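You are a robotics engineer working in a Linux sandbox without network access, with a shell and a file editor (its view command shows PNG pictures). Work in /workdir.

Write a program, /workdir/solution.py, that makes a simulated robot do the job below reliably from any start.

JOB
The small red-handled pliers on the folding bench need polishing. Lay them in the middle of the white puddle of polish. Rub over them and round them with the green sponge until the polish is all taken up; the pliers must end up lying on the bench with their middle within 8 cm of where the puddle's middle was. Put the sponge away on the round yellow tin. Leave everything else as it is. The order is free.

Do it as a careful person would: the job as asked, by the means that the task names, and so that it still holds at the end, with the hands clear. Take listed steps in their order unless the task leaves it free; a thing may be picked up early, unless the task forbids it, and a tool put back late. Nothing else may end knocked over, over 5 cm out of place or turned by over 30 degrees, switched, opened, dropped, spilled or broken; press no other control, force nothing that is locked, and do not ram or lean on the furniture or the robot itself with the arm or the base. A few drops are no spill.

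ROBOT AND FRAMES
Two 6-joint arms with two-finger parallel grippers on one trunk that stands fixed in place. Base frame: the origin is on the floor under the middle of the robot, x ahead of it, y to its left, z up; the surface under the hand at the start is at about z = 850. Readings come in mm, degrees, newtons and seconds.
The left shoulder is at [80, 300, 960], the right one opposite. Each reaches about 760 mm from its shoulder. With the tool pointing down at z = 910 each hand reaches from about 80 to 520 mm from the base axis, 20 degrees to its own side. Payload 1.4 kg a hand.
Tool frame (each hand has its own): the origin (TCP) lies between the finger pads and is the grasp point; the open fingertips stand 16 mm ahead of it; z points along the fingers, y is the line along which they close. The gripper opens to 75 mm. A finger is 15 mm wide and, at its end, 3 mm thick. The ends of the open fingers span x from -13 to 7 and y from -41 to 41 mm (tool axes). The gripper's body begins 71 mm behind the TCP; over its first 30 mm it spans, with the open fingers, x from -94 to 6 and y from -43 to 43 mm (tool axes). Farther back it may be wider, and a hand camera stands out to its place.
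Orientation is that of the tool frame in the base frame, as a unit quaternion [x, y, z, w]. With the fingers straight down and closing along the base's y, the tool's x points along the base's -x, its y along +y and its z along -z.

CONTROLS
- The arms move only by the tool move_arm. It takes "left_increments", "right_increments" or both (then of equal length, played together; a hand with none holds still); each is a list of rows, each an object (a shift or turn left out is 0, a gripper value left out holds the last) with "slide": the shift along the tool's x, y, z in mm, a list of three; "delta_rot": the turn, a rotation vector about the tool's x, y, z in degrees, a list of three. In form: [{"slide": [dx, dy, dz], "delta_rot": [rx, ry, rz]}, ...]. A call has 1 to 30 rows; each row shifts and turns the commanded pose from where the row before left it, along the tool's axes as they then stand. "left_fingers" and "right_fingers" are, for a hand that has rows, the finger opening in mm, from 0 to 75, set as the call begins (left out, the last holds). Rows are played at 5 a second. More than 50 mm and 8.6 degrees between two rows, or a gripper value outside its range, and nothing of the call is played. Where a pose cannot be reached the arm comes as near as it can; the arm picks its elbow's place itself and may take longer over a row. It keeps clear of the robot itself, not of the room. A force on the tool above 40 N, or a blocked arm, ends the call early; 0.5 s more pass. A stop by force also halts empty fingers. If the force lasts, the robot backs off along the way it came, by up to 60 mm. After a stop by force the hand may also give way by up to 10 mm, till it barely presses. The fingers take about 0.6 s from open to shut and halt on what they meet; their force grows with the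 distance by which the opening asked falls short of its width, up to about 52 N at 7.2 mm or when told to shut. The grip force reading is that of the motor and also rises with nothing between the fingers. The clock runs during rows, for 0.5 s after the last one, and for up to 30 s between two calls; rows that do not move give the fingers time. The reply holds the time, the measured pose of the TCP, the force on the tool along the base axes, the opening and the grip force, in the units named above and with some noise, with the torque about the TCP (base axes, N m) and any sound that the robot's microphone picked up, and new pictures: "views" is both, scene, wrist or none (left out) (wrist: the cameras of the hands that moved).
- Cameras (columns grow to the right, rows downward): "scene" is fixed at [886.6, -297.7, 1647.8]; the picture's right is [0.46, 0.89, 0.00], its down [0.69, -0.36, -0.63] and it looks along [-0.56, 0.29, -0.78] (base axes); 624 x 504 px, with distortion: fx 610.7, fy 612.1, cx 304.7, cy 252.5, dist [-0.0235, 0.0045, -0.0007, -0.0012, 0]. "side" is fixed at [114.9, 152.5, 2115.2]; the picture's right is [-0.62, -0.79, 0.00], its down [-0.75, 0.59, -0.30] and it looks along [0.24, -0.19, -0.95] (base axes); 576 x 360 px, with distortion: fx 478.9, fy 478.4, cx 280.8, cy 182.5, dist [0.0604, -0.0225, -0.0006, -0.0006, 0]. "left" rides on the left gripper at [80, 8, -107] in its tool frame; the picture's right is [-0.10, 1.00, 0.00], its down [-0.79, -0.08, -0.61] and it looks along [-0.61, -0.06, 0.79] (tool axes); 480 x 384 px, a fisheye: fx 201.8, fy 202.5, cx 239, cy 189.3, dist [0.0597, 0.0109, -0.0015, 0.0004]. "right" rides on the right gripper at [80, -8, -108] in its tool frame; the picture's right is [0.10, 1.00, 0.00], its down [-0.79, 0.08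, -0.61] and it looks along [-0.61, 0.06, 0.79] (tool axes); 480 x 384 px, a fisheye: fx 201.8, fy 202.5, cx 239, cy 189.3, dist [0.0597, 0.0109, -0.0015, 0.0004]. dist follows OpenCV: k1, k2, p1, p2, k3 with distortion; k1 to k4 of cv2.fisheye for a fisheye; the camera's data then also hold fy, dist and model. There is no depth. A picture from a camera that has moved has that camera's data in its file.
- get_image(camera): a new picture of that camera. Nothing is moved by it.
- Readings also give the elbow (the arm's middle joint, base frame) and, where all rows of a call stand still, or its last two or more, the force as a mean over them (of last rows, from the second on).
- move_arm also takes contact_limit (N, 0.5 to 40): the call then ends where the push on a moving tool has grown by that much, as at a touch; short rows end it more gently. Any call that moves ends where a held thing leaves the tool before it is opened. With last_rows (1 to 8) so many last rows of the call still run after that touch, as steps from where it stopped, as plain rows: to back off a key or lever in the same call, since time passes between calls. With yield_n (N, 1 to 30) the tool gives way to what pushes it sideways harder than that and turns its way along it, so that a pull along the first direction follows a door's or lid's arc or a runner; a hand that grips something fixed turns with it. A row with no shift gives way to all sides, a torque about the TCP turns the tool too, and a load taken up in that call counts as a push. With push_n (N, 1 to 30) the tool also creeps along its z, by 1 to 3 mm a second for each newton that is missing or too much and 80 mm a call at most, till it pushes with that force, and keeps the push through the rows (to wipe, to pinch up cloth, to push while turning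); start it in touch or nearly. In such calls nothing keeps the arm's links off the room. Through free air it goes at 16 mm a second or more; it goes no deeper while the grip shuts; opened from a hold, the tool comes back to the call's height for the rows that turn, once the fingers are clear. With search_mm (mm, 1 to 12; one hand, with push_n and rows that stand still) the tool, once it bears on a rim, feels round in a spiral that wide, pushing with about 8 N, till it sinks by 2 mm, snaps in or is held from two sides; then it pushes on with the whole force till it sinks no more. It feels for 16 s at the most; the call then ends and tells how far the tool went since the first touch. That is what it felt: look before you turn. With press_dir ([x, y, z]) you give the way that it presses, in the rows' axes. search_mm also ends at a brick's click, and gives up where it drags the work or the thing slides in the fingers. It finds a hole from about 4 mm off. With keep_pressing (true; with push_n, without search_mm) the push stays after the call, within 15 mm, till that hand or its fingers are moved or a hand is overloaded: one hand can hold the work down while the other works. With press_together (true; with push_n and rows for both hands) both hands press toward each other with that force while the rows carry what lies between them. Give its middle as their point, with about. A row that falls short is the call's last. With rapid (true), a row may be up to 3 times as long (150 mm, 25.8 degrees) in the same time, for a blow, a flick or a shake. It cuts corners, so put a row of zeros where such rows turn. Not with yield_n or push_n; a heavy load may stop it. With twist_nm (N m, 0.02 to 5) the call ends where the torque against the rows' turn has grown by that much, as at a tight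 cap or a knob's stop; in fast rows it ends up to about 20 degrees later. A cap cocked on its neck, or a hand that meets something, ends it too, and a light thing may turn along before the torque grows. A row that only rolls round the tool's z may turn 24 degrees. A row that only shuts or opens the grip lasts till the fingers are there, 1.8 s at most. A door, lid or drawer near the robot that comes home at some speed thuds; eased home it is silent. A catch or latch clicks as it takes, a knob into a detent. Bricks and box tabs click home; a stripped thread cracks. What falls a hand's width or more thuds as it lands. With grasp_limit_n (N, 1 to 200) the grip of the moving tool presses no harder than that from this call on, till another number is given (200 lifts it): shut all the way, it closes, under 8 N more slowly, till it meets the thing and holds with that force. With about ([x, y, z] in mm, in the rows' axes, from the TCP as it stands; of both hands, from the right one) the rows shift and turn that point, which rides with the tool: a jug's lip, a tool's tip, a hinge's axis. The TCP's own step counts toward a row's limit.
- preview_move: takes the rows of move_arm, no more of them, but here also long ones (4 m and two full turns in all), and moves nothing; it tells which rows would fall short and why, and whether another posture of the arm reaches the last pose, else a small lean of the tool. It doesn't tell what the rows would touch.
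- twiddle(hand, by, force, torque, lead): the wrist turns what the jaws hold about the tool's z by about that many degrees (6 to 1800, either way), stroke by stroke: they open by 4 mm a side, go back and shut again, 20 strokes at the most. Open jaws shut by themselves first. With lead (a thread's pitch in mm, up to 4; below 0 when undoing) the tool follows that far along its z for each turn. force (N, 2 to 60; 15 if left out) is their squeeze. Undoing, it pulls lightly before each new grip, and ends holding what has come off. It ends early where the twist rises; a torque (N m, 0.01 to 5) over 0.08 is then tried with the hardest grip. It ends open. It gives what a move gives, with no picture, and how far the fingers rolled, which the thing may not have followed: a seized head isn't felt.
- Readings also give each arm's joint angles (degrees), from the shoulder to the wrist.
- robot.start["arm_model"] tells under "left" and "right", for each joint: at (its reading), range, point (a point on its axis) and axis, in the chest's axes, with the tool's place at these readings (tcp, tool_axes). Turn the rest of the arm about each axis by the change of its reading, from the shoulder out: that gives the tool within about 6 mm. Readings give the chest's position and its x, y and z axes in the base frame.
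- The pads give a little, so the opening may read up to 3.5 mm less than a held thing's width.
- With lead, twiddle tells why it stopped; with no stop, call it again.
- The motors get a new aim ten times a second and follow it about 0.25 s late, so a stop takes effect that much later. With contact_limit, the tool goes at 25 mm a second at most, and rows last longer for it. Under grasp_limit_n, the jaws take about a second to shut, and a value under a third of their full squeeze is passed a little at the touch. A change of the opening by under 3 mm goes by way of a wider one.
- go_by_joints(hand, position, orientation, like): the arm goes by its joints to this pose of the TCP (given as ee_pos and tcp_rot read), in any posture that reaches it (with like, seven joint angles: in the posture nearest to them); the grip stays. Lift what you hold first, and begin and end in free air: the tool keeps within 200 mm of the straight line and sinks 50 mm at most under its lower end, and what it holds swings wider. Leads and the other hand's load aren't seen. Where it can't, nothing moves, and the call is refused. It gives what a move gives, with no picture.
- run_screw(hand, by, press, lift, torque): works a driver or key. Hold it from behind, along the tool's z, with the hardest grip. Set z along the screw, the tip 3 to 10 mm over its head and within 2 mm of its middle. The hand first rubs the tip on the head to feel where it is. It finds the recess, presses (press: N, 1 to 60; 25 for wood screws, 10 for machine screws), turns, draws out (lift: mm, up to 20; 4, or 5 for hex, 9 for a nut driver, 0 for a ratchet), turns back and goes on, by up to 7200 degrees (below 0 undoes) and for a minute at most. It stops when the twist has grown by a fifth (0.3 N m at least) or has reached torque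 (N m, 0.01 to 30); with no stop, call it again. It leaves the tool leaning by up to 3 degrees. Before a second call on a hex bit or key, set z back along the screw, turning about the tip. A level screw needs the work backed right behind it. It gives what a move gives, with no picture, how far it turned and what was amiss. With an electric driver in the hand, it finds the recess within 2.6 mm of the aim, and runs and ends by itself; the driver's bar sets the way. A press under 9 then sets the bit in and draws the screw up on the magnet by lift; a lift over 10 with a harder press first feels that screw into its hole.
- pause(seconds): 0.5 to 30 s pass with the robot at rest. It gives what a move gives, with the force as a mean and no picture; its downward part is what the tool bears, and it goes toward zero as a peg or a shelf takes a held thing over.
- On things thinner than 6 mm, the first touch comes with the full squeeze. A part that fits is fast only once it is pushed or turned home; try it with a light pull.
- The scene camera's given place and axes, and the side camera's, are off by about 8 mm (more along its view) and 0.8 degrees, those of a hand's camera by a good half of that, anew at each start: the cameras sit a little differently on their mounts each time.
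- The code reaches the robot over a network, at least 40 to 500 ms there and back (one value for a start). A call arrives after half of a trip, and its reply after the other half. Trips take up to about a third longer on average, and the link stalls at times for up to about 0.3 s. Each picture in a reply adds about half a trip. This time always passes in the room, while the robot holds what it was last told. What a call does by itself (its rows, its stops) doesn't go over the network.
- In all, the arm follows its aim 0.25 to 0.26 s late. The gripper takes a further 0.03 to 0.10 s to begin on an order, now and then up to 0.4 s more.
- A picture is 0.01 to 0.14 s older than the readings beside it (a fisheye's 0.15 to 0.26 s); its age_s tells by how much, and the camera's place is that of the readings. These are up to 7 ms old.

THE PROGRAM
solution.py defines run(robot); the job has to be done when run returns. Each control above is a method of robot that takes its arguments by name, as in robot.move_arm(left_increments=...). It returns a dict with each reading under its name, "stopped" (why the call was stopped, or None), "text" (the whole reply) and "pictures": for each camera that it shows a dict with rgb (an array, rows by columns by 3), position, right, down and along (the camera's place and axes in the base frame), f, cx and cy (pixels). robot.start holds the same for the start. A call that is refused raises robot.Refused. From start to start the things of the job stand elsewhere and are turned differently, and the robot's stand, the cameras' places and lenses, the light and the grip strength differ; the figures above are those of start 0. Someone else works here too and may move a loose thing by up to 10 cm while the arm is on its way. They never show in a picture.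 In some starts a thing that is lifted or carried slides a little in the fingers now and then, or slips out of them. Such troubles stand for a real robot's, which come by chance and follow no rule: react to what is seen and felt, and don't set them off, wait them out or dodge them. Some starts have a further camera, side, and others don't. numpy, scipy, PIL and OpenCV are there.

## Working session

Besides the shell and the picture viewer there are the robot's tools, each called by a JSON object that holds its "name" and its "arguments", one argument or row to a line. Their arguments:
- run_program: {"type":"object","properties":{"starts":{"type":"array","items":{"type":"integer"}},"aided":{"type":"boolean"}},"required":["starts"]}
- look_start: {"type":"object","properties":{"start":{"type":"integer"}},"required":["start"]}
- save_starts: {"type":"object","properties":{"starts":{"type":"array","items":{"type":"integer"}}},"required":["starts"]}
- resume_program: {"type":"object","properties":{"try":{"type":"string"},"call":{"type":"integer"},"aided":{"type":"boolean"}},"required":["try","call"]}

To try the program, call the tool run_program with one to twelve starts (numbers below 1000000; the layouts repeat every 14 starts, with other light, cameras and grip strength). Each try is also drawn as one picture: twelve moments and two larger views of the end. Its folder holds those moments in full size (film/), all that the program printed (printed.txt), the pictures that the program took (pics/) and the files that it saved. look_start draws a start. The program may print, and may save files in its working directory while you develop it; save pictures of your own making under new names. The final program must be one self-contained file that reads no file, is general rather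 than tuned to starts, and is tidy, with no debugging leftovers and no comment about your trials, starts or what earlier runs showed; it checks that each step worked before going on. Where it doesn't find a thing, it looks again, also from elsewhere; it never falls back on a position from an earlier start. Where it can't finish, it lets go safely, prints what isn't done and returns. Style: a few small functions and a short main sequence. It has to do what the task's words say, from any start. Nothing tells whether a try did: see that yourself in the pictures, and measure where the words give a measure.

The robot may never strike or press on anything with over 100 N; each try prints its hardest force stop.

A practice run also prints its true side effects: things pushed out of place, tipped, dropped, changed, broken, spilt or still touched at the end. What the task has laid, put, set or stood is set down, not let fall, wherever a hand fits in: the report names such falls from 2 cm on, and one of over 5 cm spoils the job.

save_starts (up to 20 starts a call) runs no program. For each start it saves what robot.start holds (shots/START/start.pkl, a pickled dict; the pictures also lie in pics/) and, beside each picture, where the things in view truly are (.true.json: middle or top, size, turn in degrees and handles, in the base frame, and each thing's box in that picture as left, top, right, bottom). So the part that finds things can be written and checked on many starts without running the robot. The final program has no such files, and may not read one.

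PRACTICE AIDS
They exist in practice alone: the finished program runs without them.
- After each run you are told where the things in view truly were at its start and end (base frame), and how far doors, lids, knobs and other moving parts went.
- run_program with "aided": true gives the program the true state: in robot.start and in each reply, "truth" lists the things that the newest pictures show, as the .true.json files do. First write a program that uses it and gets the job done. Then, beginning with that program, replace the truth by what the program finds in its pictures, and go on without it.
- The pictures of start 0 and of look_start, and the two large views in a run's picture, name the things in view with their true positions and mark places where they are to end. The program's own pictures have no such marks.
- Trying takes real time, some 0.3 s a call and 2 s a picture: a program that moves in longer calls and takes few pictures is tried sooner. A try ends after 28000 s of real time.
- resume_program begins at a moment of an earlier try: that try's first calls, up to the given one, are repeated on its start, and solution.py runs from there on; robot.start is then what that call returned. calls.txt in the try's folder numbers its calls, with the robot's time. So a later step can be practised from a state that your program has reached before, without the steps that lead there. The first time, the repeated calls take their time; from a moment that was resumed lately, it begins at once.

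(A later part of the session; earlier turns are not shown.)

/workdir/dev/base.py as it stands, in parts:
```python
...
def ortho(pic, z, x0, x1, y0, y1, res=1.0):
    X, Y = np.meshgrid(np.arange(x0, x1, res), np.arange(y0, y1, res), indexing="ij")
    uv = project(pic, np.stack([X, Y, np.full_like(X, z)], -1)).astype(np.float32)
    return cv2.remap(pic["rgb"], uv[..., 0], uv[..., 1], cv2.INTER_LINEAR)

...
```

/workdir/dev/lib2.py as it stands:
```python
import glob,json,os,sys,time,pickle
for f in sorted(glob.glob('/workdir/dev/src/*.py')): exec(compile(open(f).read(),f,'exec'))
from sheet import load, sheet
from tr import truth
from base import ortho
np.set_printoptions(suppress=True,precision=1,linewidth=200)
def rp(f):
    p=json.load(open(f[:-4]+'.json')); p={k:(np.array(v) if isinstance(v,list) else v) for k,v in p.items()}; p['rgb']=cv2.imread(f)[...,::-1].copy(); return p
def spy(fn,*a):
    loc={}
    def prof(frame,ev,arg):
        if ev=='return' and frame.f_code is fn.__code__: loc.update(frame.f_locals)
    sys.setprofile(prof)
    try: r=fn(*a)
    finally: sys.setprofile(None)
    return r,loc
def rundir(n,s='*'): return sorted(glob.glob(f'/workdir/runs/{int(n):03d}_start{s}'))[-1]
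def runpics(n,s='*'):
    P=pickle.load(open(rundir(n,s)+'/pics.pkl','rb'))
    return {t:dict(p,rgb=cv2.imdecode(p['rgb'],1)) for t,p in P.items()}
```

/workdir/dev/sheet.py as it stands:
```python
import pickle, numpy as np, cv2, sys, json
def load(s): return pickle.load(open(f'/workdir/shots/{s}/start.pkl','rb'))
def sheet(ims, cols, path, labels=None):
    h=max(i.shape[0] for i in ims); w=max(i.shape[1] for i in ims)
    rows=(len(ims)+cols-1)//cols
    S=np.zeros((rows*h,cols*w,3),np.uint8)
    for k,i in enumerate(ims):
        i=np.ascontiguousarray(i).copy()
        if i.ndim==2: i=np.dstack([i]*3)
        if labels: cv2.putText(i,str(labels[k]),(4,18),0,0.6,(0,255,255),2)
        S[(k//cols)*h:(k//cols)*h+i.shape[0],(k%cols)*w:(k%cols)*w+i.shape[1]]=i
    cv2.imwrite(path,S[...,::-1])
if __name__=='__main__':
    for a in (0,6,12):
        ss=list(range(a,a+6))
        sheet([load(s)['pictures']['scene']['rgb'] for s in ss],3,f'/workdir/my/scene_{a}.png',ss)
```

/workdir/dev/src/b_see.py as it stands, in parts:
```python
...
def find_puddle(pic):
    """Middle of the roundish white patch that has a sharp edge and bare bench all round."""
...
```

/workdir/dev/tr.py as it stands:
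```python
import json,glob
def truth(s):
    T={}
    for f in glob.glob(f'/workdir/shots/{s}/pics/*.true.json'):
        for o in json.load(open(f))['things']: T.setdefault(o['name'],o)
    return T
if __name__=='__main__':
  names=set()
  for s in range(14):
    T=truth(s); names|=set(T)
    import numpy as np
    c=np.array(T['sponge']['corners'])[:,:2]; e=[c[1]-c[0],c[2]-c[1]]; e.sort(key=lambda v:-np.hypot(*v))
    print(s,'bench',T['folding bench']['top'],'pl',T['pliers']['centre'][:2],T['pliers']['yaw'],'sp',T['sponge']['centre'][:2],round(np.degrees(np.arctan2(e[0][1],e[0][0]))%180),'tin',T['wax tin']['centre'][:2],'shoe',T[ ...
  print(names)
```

```bash
cd /workdir; sed -n 330,660p solution.py
```

```text
def find_solid(pic, colours, shape, height, worst):
    """Middle, yaw and tilt of the patch of one of the colours whose outline fits a shape best."""
    rgb = cv2.GaussianBlur(pic["rgb"].astype(np.float32), (0, 0), 0.7) * PlanView(pic).gain
    best, found = worst, None
    masks = (ndi.binary_closing(ndi.binary_opening(has_colour(rgb)), iterations=5) for has_colour in colours)
    for blob in (blob for mask in masks for blob in sorted(blobs(mask, 150), key=np.sum)[-3:]):
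        outline = max(cv2.findContours(np.uint8(blob), cv2.RETR_EXTERNAL, cv2.CHAIN_APPROX_NONE)[0], key=len)
        fit = fit_solid(pic, rays(pic, outline), shape, BENCH + height)
        error = 2 * np.sqrt(np.mean(fit.fun ** 2)) * np.linalg.norm(fit.x[:3] - pic["position"]) / pic["f"]
        if error < best and (fit.x[:2] > GRID[0, 0]).all() and (fit.x[:2] < GRID[-1, -1]).all():
            best, found = error, (fit.x[:3], fit.x[3], Rot.from_euler("xy", fit.x[4:], degrees=True).as_matrix())
    return found


def find_sponge(pic, rest=0.0):
    """Middle, yaw and tilt of the sponge lying at a height over the bench. After use it can look yellow."""
    worst = 2.0 if pic["model"] == "fisheye" else 7.5 if rest else 4.5  # from afar it blends with the tin under it
    return find_solid(pic, (is_green, is_yellow), sponge_shape(), rest + SPONGE_SIZE[2] / 2, worst)


def find_tin_closely(pic):
    """Middle of the lid, from the outline of the whole tin as a hand's camera sees it."""
    shape = [at(TIN_RADIUS * heading(a), z) for a in range(0, 360, 10) for z in (-TIN_HEIGHT, -1)]
    found = find_solid(pic, (is_amber,), shape, TIN_HEIGHT, worst=2.0)
    return None if found is None else found[0]


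def find_fingertips(brightness, expected):
    """Pixels of the two dark fingertips near where they are expected."""
    tips = []
    for u, v in expected.round().astype(int):
        patch = cv2.resize(np.float32(brightness[v - 25:v + 35, u - 25:u + 25]), None, fx=4, fy=4)
        dark, light = np.percentile(patch, [4, 70])
        finger = max(blobs(patch <= 0.6 * dark + 0.4 * light, 1), key=lambda blob: blob[-1].sum())
        rows, columns = np.nonzero(finger)
        tips.append([u - 25.4 + columns[rows < rows.min() + 12].mean() / 4, v - 25.4 + rows.min() / 4])
    return np.array(tips)


# ---------------------------------------------------------------- moving

class Arm:
    """Joint angles for a pose of the tool. A pose is x, y, z, yaw, pitch, lean."""

    def __init__(self, start, side):
        model, chest = start["arm_model"][side], np.array(start["chest axes"])
        points = np.array(model["point"]) @ chest + start["chest position"]
        axes, tool = np.array(model["axis"]) @ chest, (np.array(model["tool_axes"]) @ chest).T
        tcp = np.array(model["tcp"]) @ chest + start["chest position"]
        wrist = points[6] + axes[6] * ((points[5] - points[6]) @ axes[6])
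        self.base = at(points[0], points[1, 2])
        self.wrist = tool.T @ (wrist - tcp)
        self.links = np.linalg.norm(np.diff([self.base, *points[[1, 3, 4]], wrist], axis=0), axis=1)
        self.senses = np.round([axes[0, 2], 1, 0, 1, 1, axes[5, 0], axes[6, 2]])
        self.limits = np.array(model["range"]).T - model["at"] + self.angles(tcp, tool)
        self.limits[:, 2] = -180, 180  # this joint is not built in
        self.limits[0, 3] = 18  # the elbow stays a little bent

    def angles(self, tcp, tool):
        offset, upper, fore, hand = self.links
        wrist = tcp + tool @ self.wrist - self.base
        out, side, along = heading(bearing(wrist)), heading(bearing(wrist) + 90), tool[:, 2]
        dip = np.arctan2(along @ out, along[2]) % (2 * np.pi)
        r, h = wrist @ out - offset - hand * np.sin(dip), wrist[2] - hand * np.cos(dip)
        elbow = np.arccos(np.clip((r * r + h * h - upper ** 2 - fore ** 2) / (2 * upper * fore), -1, 1))
        shoulder = np.arctan2(r, h) - np.arctan2(fore * np.sin(elbow), upper + fore * np.cos(elbow))
        elbow -= max(0.0, np.hypot(r, h) - upper - fore) / 100  # below zero: out of reach by so much
        roll = bearing(np.cross(side, along) @ tool)
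        pitches = np.degrees([shoulder, 0, elbow, dip - shoulder - elbow, np.arcsin(along @ side)])
        return self.senses * [bearing(wrist), *pitches, roll]

    def bend(self, pose):
        return self.angles(pose[:3], attitude(*pose[3:]))[3]

    def ease(self, pose):
        """Degrees left to the nearest joint limit; below zero the pose cannot be reached."""
        angles = self.angles(np.array(pose[:3]), attitude(*pose[3:]))
        return min((angles - self.limits[0]).min(), (self.limits[1] - angles).min())

    def outward(self, point):
        return bearing(np.array(point[:2]) - self.base[:2])

    def within_reach(self, pose):
        """The pose, drawn in toward the shoulder as far as it takes to reach it."""
        back = np.r_[heading(self.outward(pose)), 0, 0, 0]
        return next((p for p in pose - np.outer(np.r_[0:30:1, 30:210:3], back) if self.ease(p) >= 0), pose)

    def reaches(self, pose):
        """Whether the open fingers get round a long thing at a pose; they may fall short along it."""
        near = self.within_reach(pose)
        return self.ease(near) >= 0 and apart(near, pose) < 25 and abs((near - pose)[:3] @ heading(pose[3] + 90)) < 7


class Hand(Arm):
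    """One arm with its gripper and camera. aim is the pose commanded, tcp the place reached."""

    def __init__(self, robot, side):
        super().__init__(robot.start, side)
        self.robot, self.side, self.other = robot, side, None
        self.error = self.proven = np.zeros(3)  # how much farther along the hand is than it reads; at its last grip
        self.read(robot.start)
        self.trim = np.eye(3)  # makes up for how the hand droops and twists unread
        self.set_aim(self.tcp, self.tool)
        self.holds = self.grip = None
        self.brightest = robot.start["pictures"][side]["rgb"].max(-1)
        self.camera_offset = np.zeros(3)

    def read(self, reply):
        self.tcp = self.error + reply[self.side + "_ee_pos"]
        self.tool = Rot.from_quat(reply[self.side + "_tcp_rot"]).as_matrix()
        self.width = reply[self.side + "_gripper_width"]
        self.squeeze = reply[self.side + "_grip_force"]

    def correct(self, by):
        """Take the hand to be so much farther along than was thought."""
        self.error, self.base, self.tcp = self.error + by, self.base + by, self.tcp + by
        self.aim = self.aim + [*by, 0, 0, 0]

    def level(self, tilt):
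        """Take the hand to be tilted so that something level looks tilted by so much."""
        commanded = attitude(*self.aim[3:]) @ self.trim
        self.trim = self.trim @ self.tool.T @ tilt @ self.tool
        self.set_aim(self.aim[:3], commanded)

    def set_aim(self, tcp, tool):
        yaw, lean, pitch = Rot.from_matrix(tool @ self.trim.T).as_euler("ZXY", degrees=True)
        self.aim = np.r_[tcp, yaw, wrap(180 - pitch), lean]

    def rows_to(self, pose, speed):
        """Rows for a straight way to a pose. They are short where the elbow is nearly straight, or it would sway."""
        start, end = (np.r_[p[:3], self.outward(p) + wrap(p[3] - self.outward(p)), p[4:]] for p in (self.aim, pose))
        way = np.array([start, *map(self.within_reach, np.linspace(start, end, 30)[1:])])
        bend = np.log([max(self.bend(p), 10) for p in way])
        shifts, turns = np.linalg.norm(np.diff(way, axis=0).reshape(-1, 2, 3), axis=2).T
        count = np.r_[0, np.max([shifts * 5 / speed, turns / 6, abs(np.diff(bend)) / 0.08], axis=0).cumsum()]
        rows = []
        for row in np.linspace(0, count[-1], int(count[-1]) + 2)[1:]:
            place, tool = self.aim[:3], attitude(*self.aim[3:]) @ self.trim
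            self.aim = np.array([np.interp(row, count, values) for values in way.T])
            turn = Rot.from_matrix(tool.T @ attitude(*self.aim[3:]) @ self.trim).as_rotvec(degrees=True)
            rows.append({"slide": ((self.aim[:3] - place) @ tool).tolist(), "delta_rot": turn.tolist()})
        return rows

    def play(self, rows, **options):
        """Play rows, and tell why if they end early: both hands then aim at where they are."""
        for i in range(0, len(rows), 30):
            reply = self.robot.move_arm(**{self.side + "_increments": rows[i:i + 30]}, **options)
            self.read(reply)
            if reply["stopped"] or "short by" in reply["text"]:
                for hand in (self, self.other):
                    hand.read(reply)
                    hand.set_aim(hand.tcp, hand.tool)
                return reply["stopped"] or ("too near the other" if "other arm" in reply["text"] else "out of reach")
        return None

    def move(self, *poses, speed=150):
        """Go through the poses; fail if the way is blocked or the held thing is lost."""
        for _ in range(20):
            stopped = self.play([row for pose in poses for row in self.rows_to(pose, speed)] + [STILL])
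            if self.holds and not self.feels():
                lost, self.holds = self.holds, None
                raise Failed(f"the {lost} slipped out of the {self.side} hand")
            if not stopped:
                return
            if stopped == "out of reach" and self.limits[0, 3] < 28 and min(map(self.bend, poses)) < 35:
                self.limits[0, 3] += 5
            elif "left the tool" not in stopped:
                break
        raise Failed(f"the {self.side} hand was {stopped}")

    def settle(self, pose, within=2.0, speed=150):
        """Go to a pose and make up for what the soft joints fall short of it."""
        pose = self.within_reach(pose)
        self.move(pose, speed=speed)
        for _ in range(3):
            if np.linalg.norm(self.aim[:3] - self.tcp) > (50 if self.holds else 35):
                raise Failed(f"the {self.side} hand is held back")
            if np.linalg.norm((pose[:3] - self.tcp) * [1, 1, 0.5]) > within:
                self.shift(0.8 * (pose[:3] - self.tcp))

    def shift(self, by, speed=50):
        self.move(self.aim + [*by, 0, 0, 0], speed=speed)

    def rise(self, z, *then):
        """Go straight up to at least a height, and on through further poses."""
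        up = [np.r_[self.tcp[:2], z, self.aim[3:]]] if self.aim[2] < z else []
        self.move(*up, *then, speed=150 if then else 80)

    def touch_down(self, point, press):
        """Come down where the TCP should stop, till something holds it up and it trails its aim by press more."""
        if self.tcp[2] > point[2] + 16:
            self.shift(point + 12 * UP - self.tcp)
        trail = np.clip(self.tcp[2] - self.aim[2], 3, 12)
        for again in range(6):
            missing = trail + press - (self.tcp[2] - self.aim[2])
            if again and missing < 0.4 * press:
                return
            self.shift(at(point - self.tcp, min(point[2] - self.tcp[2], 0) - max(missing, 5)))

    def fingers(self, width):
        for _ in range(3):
            if not self.play([STILL] * 4, grasp_limit_n=40, **{self.side + "_fingers": width}):
                break

    def hold(self, thing, grip, middle):
        self.holds, self.grip, self.proven = thing, grip._replace(above=self.tcp[2] - middle[2]), self.error

    def feels(self):
        return self.width > 8 and self.squeeze > 5

    def look(self):
        """A picture from the hand's camera, whose place is corrected by where it shows the fingertips."""
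        reply = self.robot.move_arm(**{self.side + "_increments": [STILL]}, views="wrist")
        self.read(reply)
        pic = reply["pictures"][self.side]
        pic = dict(pic, position=pic["position"] + self.error - self.tcp)

        def tips_at(offset):
            return project(pic, (FINGERTIPS - offset) @ self.tool.T)

        if self.width > 73.5:
            self.brightest = np.maximum(self.brightest, pic["rgb"].max(-1))
            tips = find_fingertips(self.brightest, tips_at(0))
            fit = least_squares(lambda offset: (tips_at(offset) - tips).ravel(), np.zeros(3))
            if abs(fit.fun).max() < 1.5 and np.linalg.norm(fit.x) < 20:
                self.camera_offset = fit.x
        droop = self.tool @ self.trim.T @ self.tool.T
        position = self.tcp + droop @ (pic["position"] + self.tool @ self.camera_offset)
        return dict(pic, position=position, **{axis: droop @ pic[axis] for axis in ("right", "down", "along")})


# ---------------------------------------------------------------- the job

FIXED = "scene", "side"  # of these cameras, the one that looks down more steeply is trusted first
TRAVEL = BENCH + 115  # an empty hand passes over everything near at this height
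CARRY = 50  # the sponge passes over the pliers and the tin with its underside this high
BESIDE = SPONGE_SIZE[1] / 2 + 20  # its middle comes down this far from the side of the pliers
STEADYING = Grip(66, 7, 0, 45), Grip(-50, 7, 180, 45)  # at the ends of the handles, or at the head


def strokes(along, lanes):
    """A path that goes once to and fro about a place along the way, in each lane across it."""
    return [(along + end, lane) for lane in lanes for end in (30, -30)]


class Job:
    """The holder is the hand on the side of the pliers, the rubber the one on the side of the sponge."""

    def __init__(self, robot):
        self.robot = robot
        self.rubber, self.holder = Hand(robot, "left"), Hand(robot, "right")
        self.rubber.other, self.holder.other = self.holder, self.rubber
        steepness = {name: -pic["along"][2] for name, pic in robot.start["pictures"].items() if name in FIXED}
        self.cameras = {name: np.zeros(3) for name in sorted(steepness, key=steepness.get, reverse=True)}
        self.sponge_untouched, self.polish_covered, self.troubled = True, True, False
        self.rounds = iter(range(14))  # of wiping, over all attempts

    # ------------------------------------------------------------ looking

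    def picture(self, camera):
        pic = self.robot.get_image(camera=camera)["pictures"][camera]
        return dict(pic, position=pic["position"] + self.cameras[camera])

    def park(self, hand):
        pose = np.r_[at(hand.base, TRAVEL + 20) + [220, 0, 0], 0, 10, 0]
        if not np.allclose(hand.aim, pose):
            hand.rise(TRAVEL, pose)

    def hover(self, hand, pose, within):
        """Bring an empty hand to a pose, passing over the things on the way."""
        if apart(hand.aim, pose) > 70 or abs(wrap(hand.aim[3] - pose[3])) > 30:
            hand.rise(TRAVEL, raised(pose, max(0, TRAVEL - pose[2])))
        hand.settle(pose, within, speed=100)

    def locate(self, find, name):
        """Find a thing with the fixed cameras or else, from above the bench, with a free hand's."""
        for camera in self.cameras:
            if (found := find(self.picture(camera))) is not None:
                return found
        for hand in (h for h in (self.holder, self.rubber) if not h.holds):
            inward = -np.sign(hand.base[1])
            for turn, out in ((20, 400), (40, 470), (0, 470), (20, 520)):
                place = at(hand.base, TRAVEL + 20) + out * heading(inward * turn)
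                hand.rise(TRAVEL, np.r_[place, inward * turn, 25, 0])
                if (found := find(hand.look())) is not None:
                    break
            self.park(hand)
            if found is not None:
                return found
        raise Failed(f"the {name} cannot be seen")

    def look_closely(self, hand, pose, within, find, name):
        """Find a thing with a hand's camera from a pose or else, for a wider view, steeply from higher up."""
        for viewpoint in (pose, np.r_[pose[:2], TRAVEL, pose[3], 15, 0]):
            self.hover(hand, viewpoint, within)
            if (found := find(hand.look())) is not None:
                return found
        raise Failed(f"the {hand.side} hand does not find the {name}")

    def agree(self, hand, seen, middle, find, name):
        """Set a hand's readings right by where it sees a located thing, unless that has been moved since."""
        if np.linalg.norm(seen - middle) > 26:
            self.park(hand)
            if apart(self.locate(find, name)[0], middle) > 12:
                raise Failed(f"someone has moved the {name}")
        hand.correct(middle - seen)

    def survey(self):
        """Make the fixed cameras agree, find the things and share out the hands."""
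        self.park(self.holder)
        self.park(self.rubber)
        pics = [self.picture(camera) for camera in self.cameras]
        for find, camera in product((find_puddle, find_tin), list(self.cameras)[1:]):
            first, second = map(find, pics)
            if first is not None and second is not None and apart(first, second) < 80:
                self.cameras[camera] += first - second
                break
        self.puddle, self.tin = self.locate(find_puddle, "puddle"), self.locate(find_tin, "tin")
        pliers, sponge = self.locate(find_pliers, "pliers")[0], self.locate(find_sponge, "sponge")[0]
        if (pliers[1] - sponge[1]) * self.holder.base[1] < 0:
            self.holder, self.rubber = self.rubber, self.holder
        self.room = find_room(pics, (sponge, self.puddle))
        self.choose_way()

    def choose_way(self):
        """The way for the pliers to lie and the sponge to go, so that each hand reaches well past the puddle."""
        def axes(way):
            return np.array([heading(way), heading(way + 90 * np.sign(self.rubber.base[1]))])

        def ease(way):
```

```bash
cd /workdir; sed -n 660,990p solution.py; for s in 126 129 131; do echo == $s; cat runs/037_start$s/printed.txt; ls runs/037_start$s/pics | grep png | tr '\n' ' '; done
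```

```text
        def ease(way):
            return min(self.holder.ease(Grip(25, 15, 0, 40).pose(self.puddle + 40 * axes(way)[1], way)),
                       self.rubber.ease(Grip(6, 24, 0, 45).pose(self.puddle - 55 * axes(way)[1], way)))

        self.way = max(np.linspace(self.rubber.outward(self.puddle), self.holder.outward(self.puddle), 20), key=ease)
        self.axes = axes(self.way)
        self.slant = self.rubber.outward(self.puddle) - self.way
        self.crosswise = self.way + self.slant + 80 * np.sign(self.rubber.base[1])

    def places(self, points):
        """Points of the bench as places by the puddle: along the way, and across it toward the rubber's side."""
        return (points[..., :2] - self.puddle[:2]) @ self.axes[:, :2].T

    def flanks(self, pliers):
        """The place of the pliers' middle, and the lanes for the sponge on their far and near sides."""
        across = self.places(np.vstack(pliers_parts(*pliers)))[:, 1]
        return self.places(pliers[0]), across.min() - BESIDE, across.max() + BESIDE

    # ------------------------------------------------------------ the pliers

    def plan_pliers(self, middle, yaw, spread, goal, line):
        """The hand, the grip and the yaw with which the pliers are best taken and laid along a line at a goal."""
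        def cost(plan):
            hand, grip, way = plan
            ease = min(hand.ease(grip.pose(middle, yaw)), hand.ease(grip.pose(at(goal, middle[2] + 20), way)))
            return (hand is self.rubber and ease < 0,
                    25 * (hand is self.rubber) + 2 * abs(grip.lean) + 0.3 * abs(grip.pitch - 20) - 0.3 * grip.back
                    - min(ease, 25) - 10 * min(ease, 0))

        backs = np.clip(35 - 2 * spread, -15, (25, 10))  # spread handles are taken nearer the hinge
        grips = [Grip(back, 7, *angles) for back in backs
                 for angles in product((0, 180), (0, 10, 20, 30, 40, 45), (0, 4, -4, 8, -8))]
        hands = [hand for hand in (self.holder, self.rubber) if not hand.holds]
        return min(product(hands, grips, (line, line + 180)), key=cost)

    def take_pliers(self, hand, grip, middle, yaw, spread, heights=(70, 42, 42, 42)):
        """Look at the pliers from the heights till the hand is in line, and grip them. False if they are too far."""
        if not hand.reaches(grip.pose(middle, yaw)):
            return False
        for height in heights:
            find = partial(find_pliers, expected=(middle, yaw, spread))
            found = self.look_closely(hand, raised(grip.pose(middle, yaw), height), 8, find, "pliers")
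            if abs(wrap(found[1] - yaw)) > 30:
                raise Failed("the pliers do not lie as they were seen")
            self.agree(hand, found[0], middle, find_pliers, "pliers")
            yaw = found[1]
            if height == heights[-1] and apart(found[0], middle) < 12:
                break
        if not hand.reaches(pose := grip.pose(middle, yaw)):
            return False
        self.hover(hand, raised(pose, 27), 3)
        hand.touch_down(pose[:3], press=10)
        hand.fingers(0)
        if not (8 if grip.aside else 14 if grip.back < -30 else 25) < hand.width < 62:
            raise Failed("the fingers did not close on the pliers as they should")
        hand.hold("pliers", grip, middle)
        return True

    def let_go(self, hand):
        hand.holds = None
        hand.fingers(75)
        hand.rise(hand.tcp[2] + 65)

    def draw_pliers_near(self, middle, yaw, spread):
        """Pinch pliers that lie beyond a square grip by one handle or the hinge, and draw them toward the holder."""
        hand, handle = self.holder, max(34, 21 + spread)
        grips = (Grip(back, 7, end + skew, 45, 0, aside) for skew, end in product((0, 25, -25, 36, -36), (0, 180))
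                 for back, aside in ((-42, 0), (65, handle), (65, -handle)))
        grip = max(grips, key=lambda grip: min(hand.ease(grip.pose(middle, yaw)), 20))
        if not self.take_pliers(hand, grip, middle, yaw, spread, heights=[100]):
            raise Failed("the pliers lie out of reach")
        hand.shift(-60 * heading(hand.outward(middle)))
        self.let_go(hand)
        self.park(hand)

    def lay_pliers(self, line, across=0, within=15, askew=20):
        """Lay the pliers along a line, so far across from the puddle's middle, if need be; tell how they lie."""
        goal = self.puddle + across * self.axes[1]
        for again in range(4):
            middle, yaw, spread = self.locate(find_pliers, "pliers")
            if apart(middle, goal) < within + 3 * again and max(abs(wrap(yaw - line, 180)), 4 * spread) <= askew:
                return middle, yaw, spread
            hand, grip, way = self.plan_pliers(middle, yaw, spread, goal, line)
            if not self.take_pliers(hand, grip, middle, yaw, spread):
                self.retire(hand)
                self.draw_pliers_near(middle, yaw, spread)
                continue
            pose = hand.within_reach(hand.grip.pose(at(goal, middle[2]), way))
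            hand.rise(pose[2] + 45)
            hand.settle(raised(pose, 36), 15, speed=120)
            hand.touch_down(pose[:3], press=7)
            self.let_go(hand)
            self.park(hand)
        raise Failed("the pliers do not stay in the puddle")

    def lay_in_puddle(self):
        self.lay_pliers(self.crosswise)

    def centre_pliers(self):
        self.lay_pliers(self.way, within=52, askew=90)

    # ------------------------------------------------------------ the sponge

    def find_sponge(self, pic):
        """The sponge, on the bench or on the tin."""
        found = find_sponge(pic, TIN_HEIGHT)
        return found if found is not None and apart(found[0], self.tin) < TIN_RADIUS + 5 else find_sponge(pic)

    def plan_sponge(self, middle, yaw):
        """A grip, and which way round, with which the sponge stays flat at the puddle and on the tin."""
        hand, beyond = self.rubber, self.puddle - 55 * self.axes[1]

        def cost(plan):
            grip, way = plan
            poses = (raised(grip.pose(middle, way), 30), grip.pose(at(beyond, middle[2]), self.way),
                     grip.pose(at(self.tin, middle[2] + TIN_HEIGHT), hand.outward(self.tin)))
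            eases = np.array([hand.ease(pose) for pose in poses])
            camera_room = sample(self.room, poses[0][:3] - 135 * heading(way))[0]
            return (0.4 * grip.pitch + 0.3 * grip.back - 0.3 * min(camera_room, 40)
                    - np.minimum(eases, (12, 28, 25)).sum() - 10 * min(eases[0] - 3, 0))

        grips = [Grip(back, 8, 0, pitch) for back, pitch in product((6, 14, 20), (35, 40, 45, 49))]
        return min(product(grips, (yaw, yaw + 180)), key=cost)

    def take_sponge(self):
        """Take the sponge, unless it is held. At first it lies flat, and so shows how the hand droops."""
        hand = self.rubber
        if hand.holds:
            return
        middle, yaw, _ = self.locate(self.find_sponge, "sponge")
        grip, yaw = self.plan_sponge(middle, yaw)
        for height in (75, 35, 33, 33, 33):
            viewpoint = raised(grip.pose(middle, yaw), height)
            found = self.look_closely(hand, viewpoint, height / 10, self.find_sponge, "sponge")
            if self.sponge_untouched:
                hand.level(found[2])
            else:
                middle = at(middle, max(found[0][2], middle[2] - 4))
            self.agree(hand, found[0], middle, self.find_sponge, "sponge")
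            yaw += wrap(found[1] - yaw, 180)
            if height < 50 and apart(grip.pose(middle, yaw), hand.tcp) < 5 and abs(wrap(yaw - hand.aim[3])) < 3:
                break
        pose = grip.pose(middle, yaw)
        self.hover(hand, raised(pose, 27), 3)
        for height in (20, 10, 0):
            hand.shift(pose[:3] + height * UP - hand.tcp)
        hand.fingers(28)
        if not hand.feels():
            raise Failed("the fingers did not close on the sponge")
        hand.hold("sponge", grip, middle)
        self.sponge_untouched = False
        self.draw_sponge_back()

    def sponge_over(self, place, height, turn=0.0):
        """The rubber's pose with the sponge's underside at a height over a place by the puddle."""
        middle = self.puddle + place @ self.axes + (height + SPONGE_SIZE[2] / 2) * UP
        return self.rubber.grip.pose(middle, self.way + turn)

    def draw_sponge_back(self, aside=240):
        """Hold the sponge low over the bench, out of the way of the cameras and of the other hand."""
        place = self.places(self.puddle + [-70, aside * np.sign(self.rubber.base[1]), 0])
        pose = self.sponge_over(place, CARRY, self.slant)
        self.rubber.rise(pose[2], pose)

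    def rub(self, path, height=0.0, press=13, turn=0.0):
        """Press the sponge down at the first place of a path, draw it along the path and lift it."""
        hand = self.rubber
        poses = np.array([self.sponge_over(place, height, turn) for place in path])
        hand.move(self.sponge_over(path[0], CARRY, turn))
        hand.touch_down(hand.within_reach(poses[0])[:3], press)
        poses[:, 2] = hand.aim[2]
        hand.move(*poses[1:], self.sponge_over(path[-1], CARRY, turn), speed=60)

    def rub_over(self):
        """The holder steadies one end of the pliers while the sponge rubs the other, then turns them along the way."""
        hand = self.holder
        self.take_sponge()
        middle, yaw, spread = self.lay_pliers(self.crosswise, within=30)
        grip = STEADYING[int(abs(wrap(yaw - self.crosswise)) > 90)]
        if not self.take_pliers(hand, grip, middle, yaw, spread):
            raise Failed("the pliers cannot be steadied where they lie")
        stroke = self.places(grip.pose(middle, yaw)[:3] + np.outer((112, 178), heading(yaw + grip.turn)))
        for _ in range(5):
            self.rub(stroke, PLIERS_HEIGHT, press=6, turn=self.slant)
        self.draw_sponge_back()
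        hand.move(hand.grip.pose(at(self.puddle, middle[2]), self.way + grip.turn), speed=40)
        self.let_go(hand)
        self.park(hand)

    def rub_round(self):
        """Rub along the far side of the pliers, in circles on their middle, and close along their near side."""
        self.take_sponge()
        middle, far, _ = self.flanks(self.lay_pliers(self.way, within=30, askew=25))
        self.rub([(0, far), *strokes(-5, [far + 12] * 2), (0, far)])
        self.rub([middle, *(middle + 16 * heading(a)[:2] for a in range(0, 720, 60)), middle], PLIERS_HEIGHT, press=6)
        self.draw_sponge_back()
        middle, _, near = self.flanks(self.locate(find_pliers, "pliers"))
        abreast = np.clip(middle[0], -30, 30)
        self.rub([(abreast, max(near, 45)), (abreast, -15), *strokes(-5, (-7, 3, 15, 3))])

    def polish_left(self, spot):
        """Look closely at a spot and from afar at all round it: the places where polish shows, and the pliers."""
        self.rubber.move(self.sponge_over(spot + (45, 0), CARRY))
        close = self.rubber.look()
        self.draw_sponge_back()
        pliers = self.locate(find_pliers, "pliers")
        area = (abs(self.places(GRID) - (0, -20)) < (100, 90)).all(-1)
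        metal = np.any([apart(GRID, point) < 28 for point in pliers_parts(*pliers)[1]], axis=0)
        pics = (close, *map(self.picture, self.cameras))
        return self.places(np.vstack([find_polish(pic, area, metal) for pic in pics])), pliers

    def wipe_up(self):
        """Rub beside the pliers till no polish has shown twice running. They are lifted off what they cover."""
        self.take_sponge()
        spot, clean = np.array([0, -20]), 0
        for _ in self.rounds:
            left, pliers = self.polish_left(spot)
            middle, far, near = self.flanks(pliers)
            clean = 0 if len(left) or self.polish_covered else clean + 1
            if clean == 2:
                return
            if len(left):
                spot = left[apart(left, left[abs(left[:, 1] - middle[1]).argmax()]) < 50].mean(0)
            elif self.polish_covered:
                spot = middle + (0, 12)
            if far + 25 < spot[1] < near - 25:
                self.polish_covered = True
                across = np.clip(spot[1] - np.copysign(76, spot[1]), -50, 50)
                middle, far, near = self.flanks(self.lay_pliers(self.way, across))
                self.polish_covered = False
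            lanes = spot[1] + np.array([0, 12, -12, 0])
            lanes = np.maximum(lanes, near - 10) if spot[1] > middle[1] else np.minimum(lanes, far + 10)
            self.rub([(spot[0], lanes[0]), *strokes(spot[0], lanes)])
        print("Not done: polish still shows on the bench.")

    def follow_tin(self, within=150):
        """Note where the tin is now, if a fixed camera shows it."""
        shown = (find_tin(self.picture(camera)) for camera in self.cameras)
        self.tin = next((tin for tin in shown if tin is not None and apart(tin, self.tin) < within), self.tin)

    def approach_tin(self):
        """Bring the sponge beside the tin, and tell where the rubber sees the lid or else where other cameras do."""
        hand = self.rubber
        for _ in range(3):
            pose = hand.grip.pose(at(self.tin, BENCH + CARRY + SPONGE_SIZE[2] / 2), hand.outward(self.tin))
            hand.move(pose - np.r_[90 * heading(pose[3] + 90 * np.sign(hand.base[1])), 0, 0, 0])
            if (seen := find_tin_closely(hand.look())) is not None:
                if apart(seen, self.tin) < 28:
                    self.follow_tin(within=40)
                    return seen
                self.tin = seen
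            self.draw_sponge_back()
            self.follow_tin()
        return self.locate(find_tin, "tin") if seen is None else seen

    def put_sponge_away(self):
        hand = self.rubber
        self.take_sponge()
        tin = self.approach_tin()
        pose = hand.within_reach(hand.grip.pose(tin + SPONGE_SIZE[2] / 2 * UP, hand.outward(tin)))
        hand.settle(raised(pose, 24), 5)
        hand.touch_down(pose[:3], press=4)
        self.let_go(hand)
        self.check_sponge(find_sponge(hand.look(), TIN_HEIGHT))

    def check_sponge(self, closely):
        """The sponge has to lie level, and over the middle of the tin wherever that is now."""
        self.park(self.rubber)
        self.follow_tin()
        tipped = closely is not None and closely[2][2, 2] < np.cos(np.radians(15))
        if tipped or apart(self.locate(self.find_sponge, "sponge")[0], self.tin) > 24:
            raise Failed("the sponge does not lie on the middle of the tin")

    # ------------------------------------------------------------ trouble

    def retire(self, hand):
        """Set down what the hand holds where it is, let go, park, and forget corrections that led to no grip."""
        if hand.holds:
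            rest = BENCH + hand.grip.above + (SPONGE_SIZE[2] if hand.holds == "sponge" else PLIERS_HEIGHT) / 2
            if hand.tcp[2] > rest + 3:
                hand.touch_down(at(hand.tcp, rest), press=6)
        if hand.width < 73:
            self.let_go(hand)
        self.park(hand)
        hand.correct(hand.proven - hand.error)

    def stand_back(self):
        """Clear the place of work: the sponge stays in the hand, anything else is let go."""
        for hand in (self.rubber, self.holder):
            if hand.holds == "sponge":
                self.draw_sponge_back(aside=270)
            else:
                self.retire(hand)

    def attempt(self, step, *arguments, tries=10):
        """Carry out a step. When it goes wrong, clear the place and begin anew, at times with the other camera."""
        for again in range(tries):
            if again in (3, 5, 8):
                self.cameras = dict(reversed(self.cameras.items()))
            try:
                if self.troubled:
                    self.stand_back()
                step(*arguments)
                self.troubled = False
                return True
            except (Failed, self.robot.Refused) as trouble:
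                self.troubled = True
                print(f"Trouble: {trouble}.")
        return False


def run(robot):
    job = Job(robot)
    if not job.attempt(job.survey, tries=2):
        print("Not done: nothing was moved, since the things were not found.")
        return
    for step, what in ((job.lay_in_puddle, "laying the pliers in the puddle"),
                       (job.rub_over, "rubbing over the pliers"),
                       (job.rub_round, "rubbing round the pliers"),
                       (job.wipe_up, "taking up all the polish"),
                       (job.put_sponge_away, "putting the sponge on the tin"),
                       (job.centre_pliers, "leaving the pliers where the puddle was")):
        if not job.attempt(step):
            print(f"Not done: {what}.")
    for hand in (job.rubber, job.holder):
        job.attempt(job.retire, hand)
== 126
000_left.png 000_right.png 000_scene.png 000_side.png 004_side.png 005_scene.png 006_side.png 007_side.png 008_side.png 009_side.png 010_side.png 014_right.png 016_right.png 033_side.png 034_side.png 038_left.png 040_left.png 043_left.png 051_side.png 055_right.png 058_right.png 108_side.png 128_side.png 140_left.png 142_side.png 143_side.png 144_scene.png 145_side.png 148_right.png 150_right.png 165_side.png 176_left.png 178_side.png 179_side.png 180_scene.png 190_left.png 192_side.png 193_side.png 194_scene.png 204_left.png 206_side.png 207_side.png 208_scene.png 210_left.png 211_side.png 217_left.png 221_side.png 222_scene.png 223_side.png 224_side.png 227_right.png 229_right.png 245_side.png == 129
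Trouble: the pliers slipped out of the right hand.
Trouble: the pliers slipped out of the right hand.
000_left.png 000_right.png 000_scene.png 000_side.png 004_side.png 005_scene.png 006_side.png 007_side.png 008_side.png 009_side.png 010_side.png 014_right.png 016_right.png 033_side.png 034_side.png 038_left.png 040_left.png 043_left.png 052_side.png 056_right.png 059_right.png 098_side.png 113_side.png 122_left.png 124_side.png 125_side.png 127_scene.png 128_side.png 131_right.png 133_right.png 149_left.png 151_side.png 152_side.png 154_scene.png 162_left.png 165_side.png 166_side.png 167_scene.png 168_side.png 171_right.png 173_right.png 187_left.png 189_side.png 190_side.png 191_scene.png 192_side.png 195_right.png 197_right.png 210_side.png 218_left.png 221_side.png 222_side.png 223_scene.png 230_left.png 233_side.png 234_side.png 235_scene.png 237_left.png 238_side.png 243_left.png 245_side.png 246_scene.png 247_side.png 248_side.png == 131
Trouble: the pliers slipped out of the right hand.
000_left.png 000_right.png 000_scene.png 000_side.png 004_side.png 005_scene.png 006_side.png 007_side.png 008_side.png 009_side.png 010_side.png 015_right.png 018_right.png 037_side.png 038_side.png 042_left.png 044_left.png 047_left.png 056_side.png 060_right.png 063_right.png 101_side.png 116_side.png 125_left.png 127_side.png 129_side.png 130_scene.png 131_side.png 134_right.png 136_right.png 153_left.png 155_side.png 156_side.png 157_scene.png 168_left.png 170_side.png 171_side.png 172_scene.png 173_side.png 176_right.png 178_right.png 192_side.png 200_left.png 202_side.png 203_side.png 204_scene.png 212_left.png 214_side.png 215_side.png 216_scene.png 218_left.png 219_side.png 220_scene.png 226_left.png 228_side.png 229_scene.png 230_side.png 231_side.png 
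```

```bash
cd /workdir/dev; cat > /tmp/seq.py <<'EOF'
from lib2 import *
from t_pud import true_pud
ims=[];lab=[]
run=sys.argv[1]
for s in map(int,sys.argv[2:]):
    d=f'/workdir/runs/{int(run):03d}_start{s}'
    F=sorted(glob.glob(d+'/pics/*_side.png'))
    p0=rp(F[1]); q=find_puddle(p0); x,y=q[:2]
    last=-9; sel=[]
    for f in F[1:]:
        n=int(f.split('/')[-1][:3])
        if n-last>4: sel.append(f)
        last=n
    sel=sel[:16]
    for f in sel:
        ims.append(ortho(rp(f),850,x-100,x+100,y-130,y+100,1.25)); lab.append(f"{s} {f.split('/')[-1][:3]}")
    while len(ims)%8: ims.append(np.zeros((9,9,3),np.uint8)); lab.append('')
sheet(ims,8,'/workdir/my/a.png',lab)
EOF
PYTHONPATH=. python3 /tmp/seq.py 37 126 129 131
```

```text
Traceback (most recent call last):
  File "/tmp/seq.py", line 1, in <module>
    from lib2 import *
  File "/workdir/dev/lib2.py", line 2, in <module>
    for f in sorted(glob.glob('/workdir/dev/src/*.py')): exec(compile(open(f).read(),f,'exec'))
                                                         ~~~~^^^^^^^^^^^^^^^^^^^^^^^^^^^^^^^^^^
  File "/workdir/dev/src/a_head.py", line 11, in <module>
    import cv2
ModuleNotFoundError: No module named 'cv2'
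```

View /workdir/my/a.png

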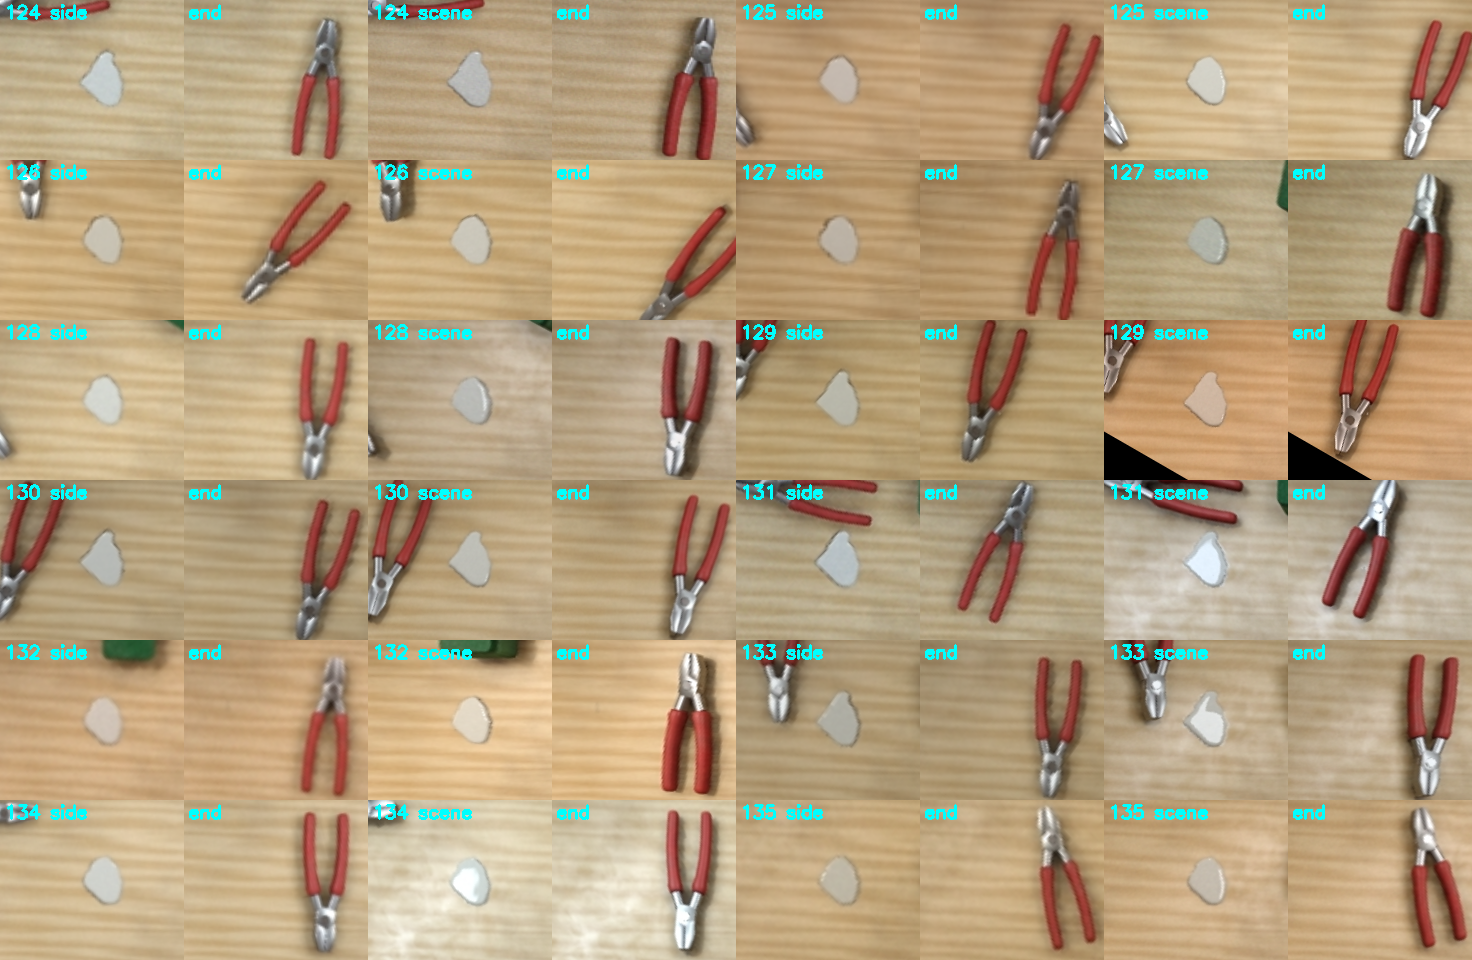

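```bash
cd /workdir/dev; cp /tmp/seq.py seq37.py; python3 seq37.py 37 126 129 131 && echo ok
```

```text
ok
```

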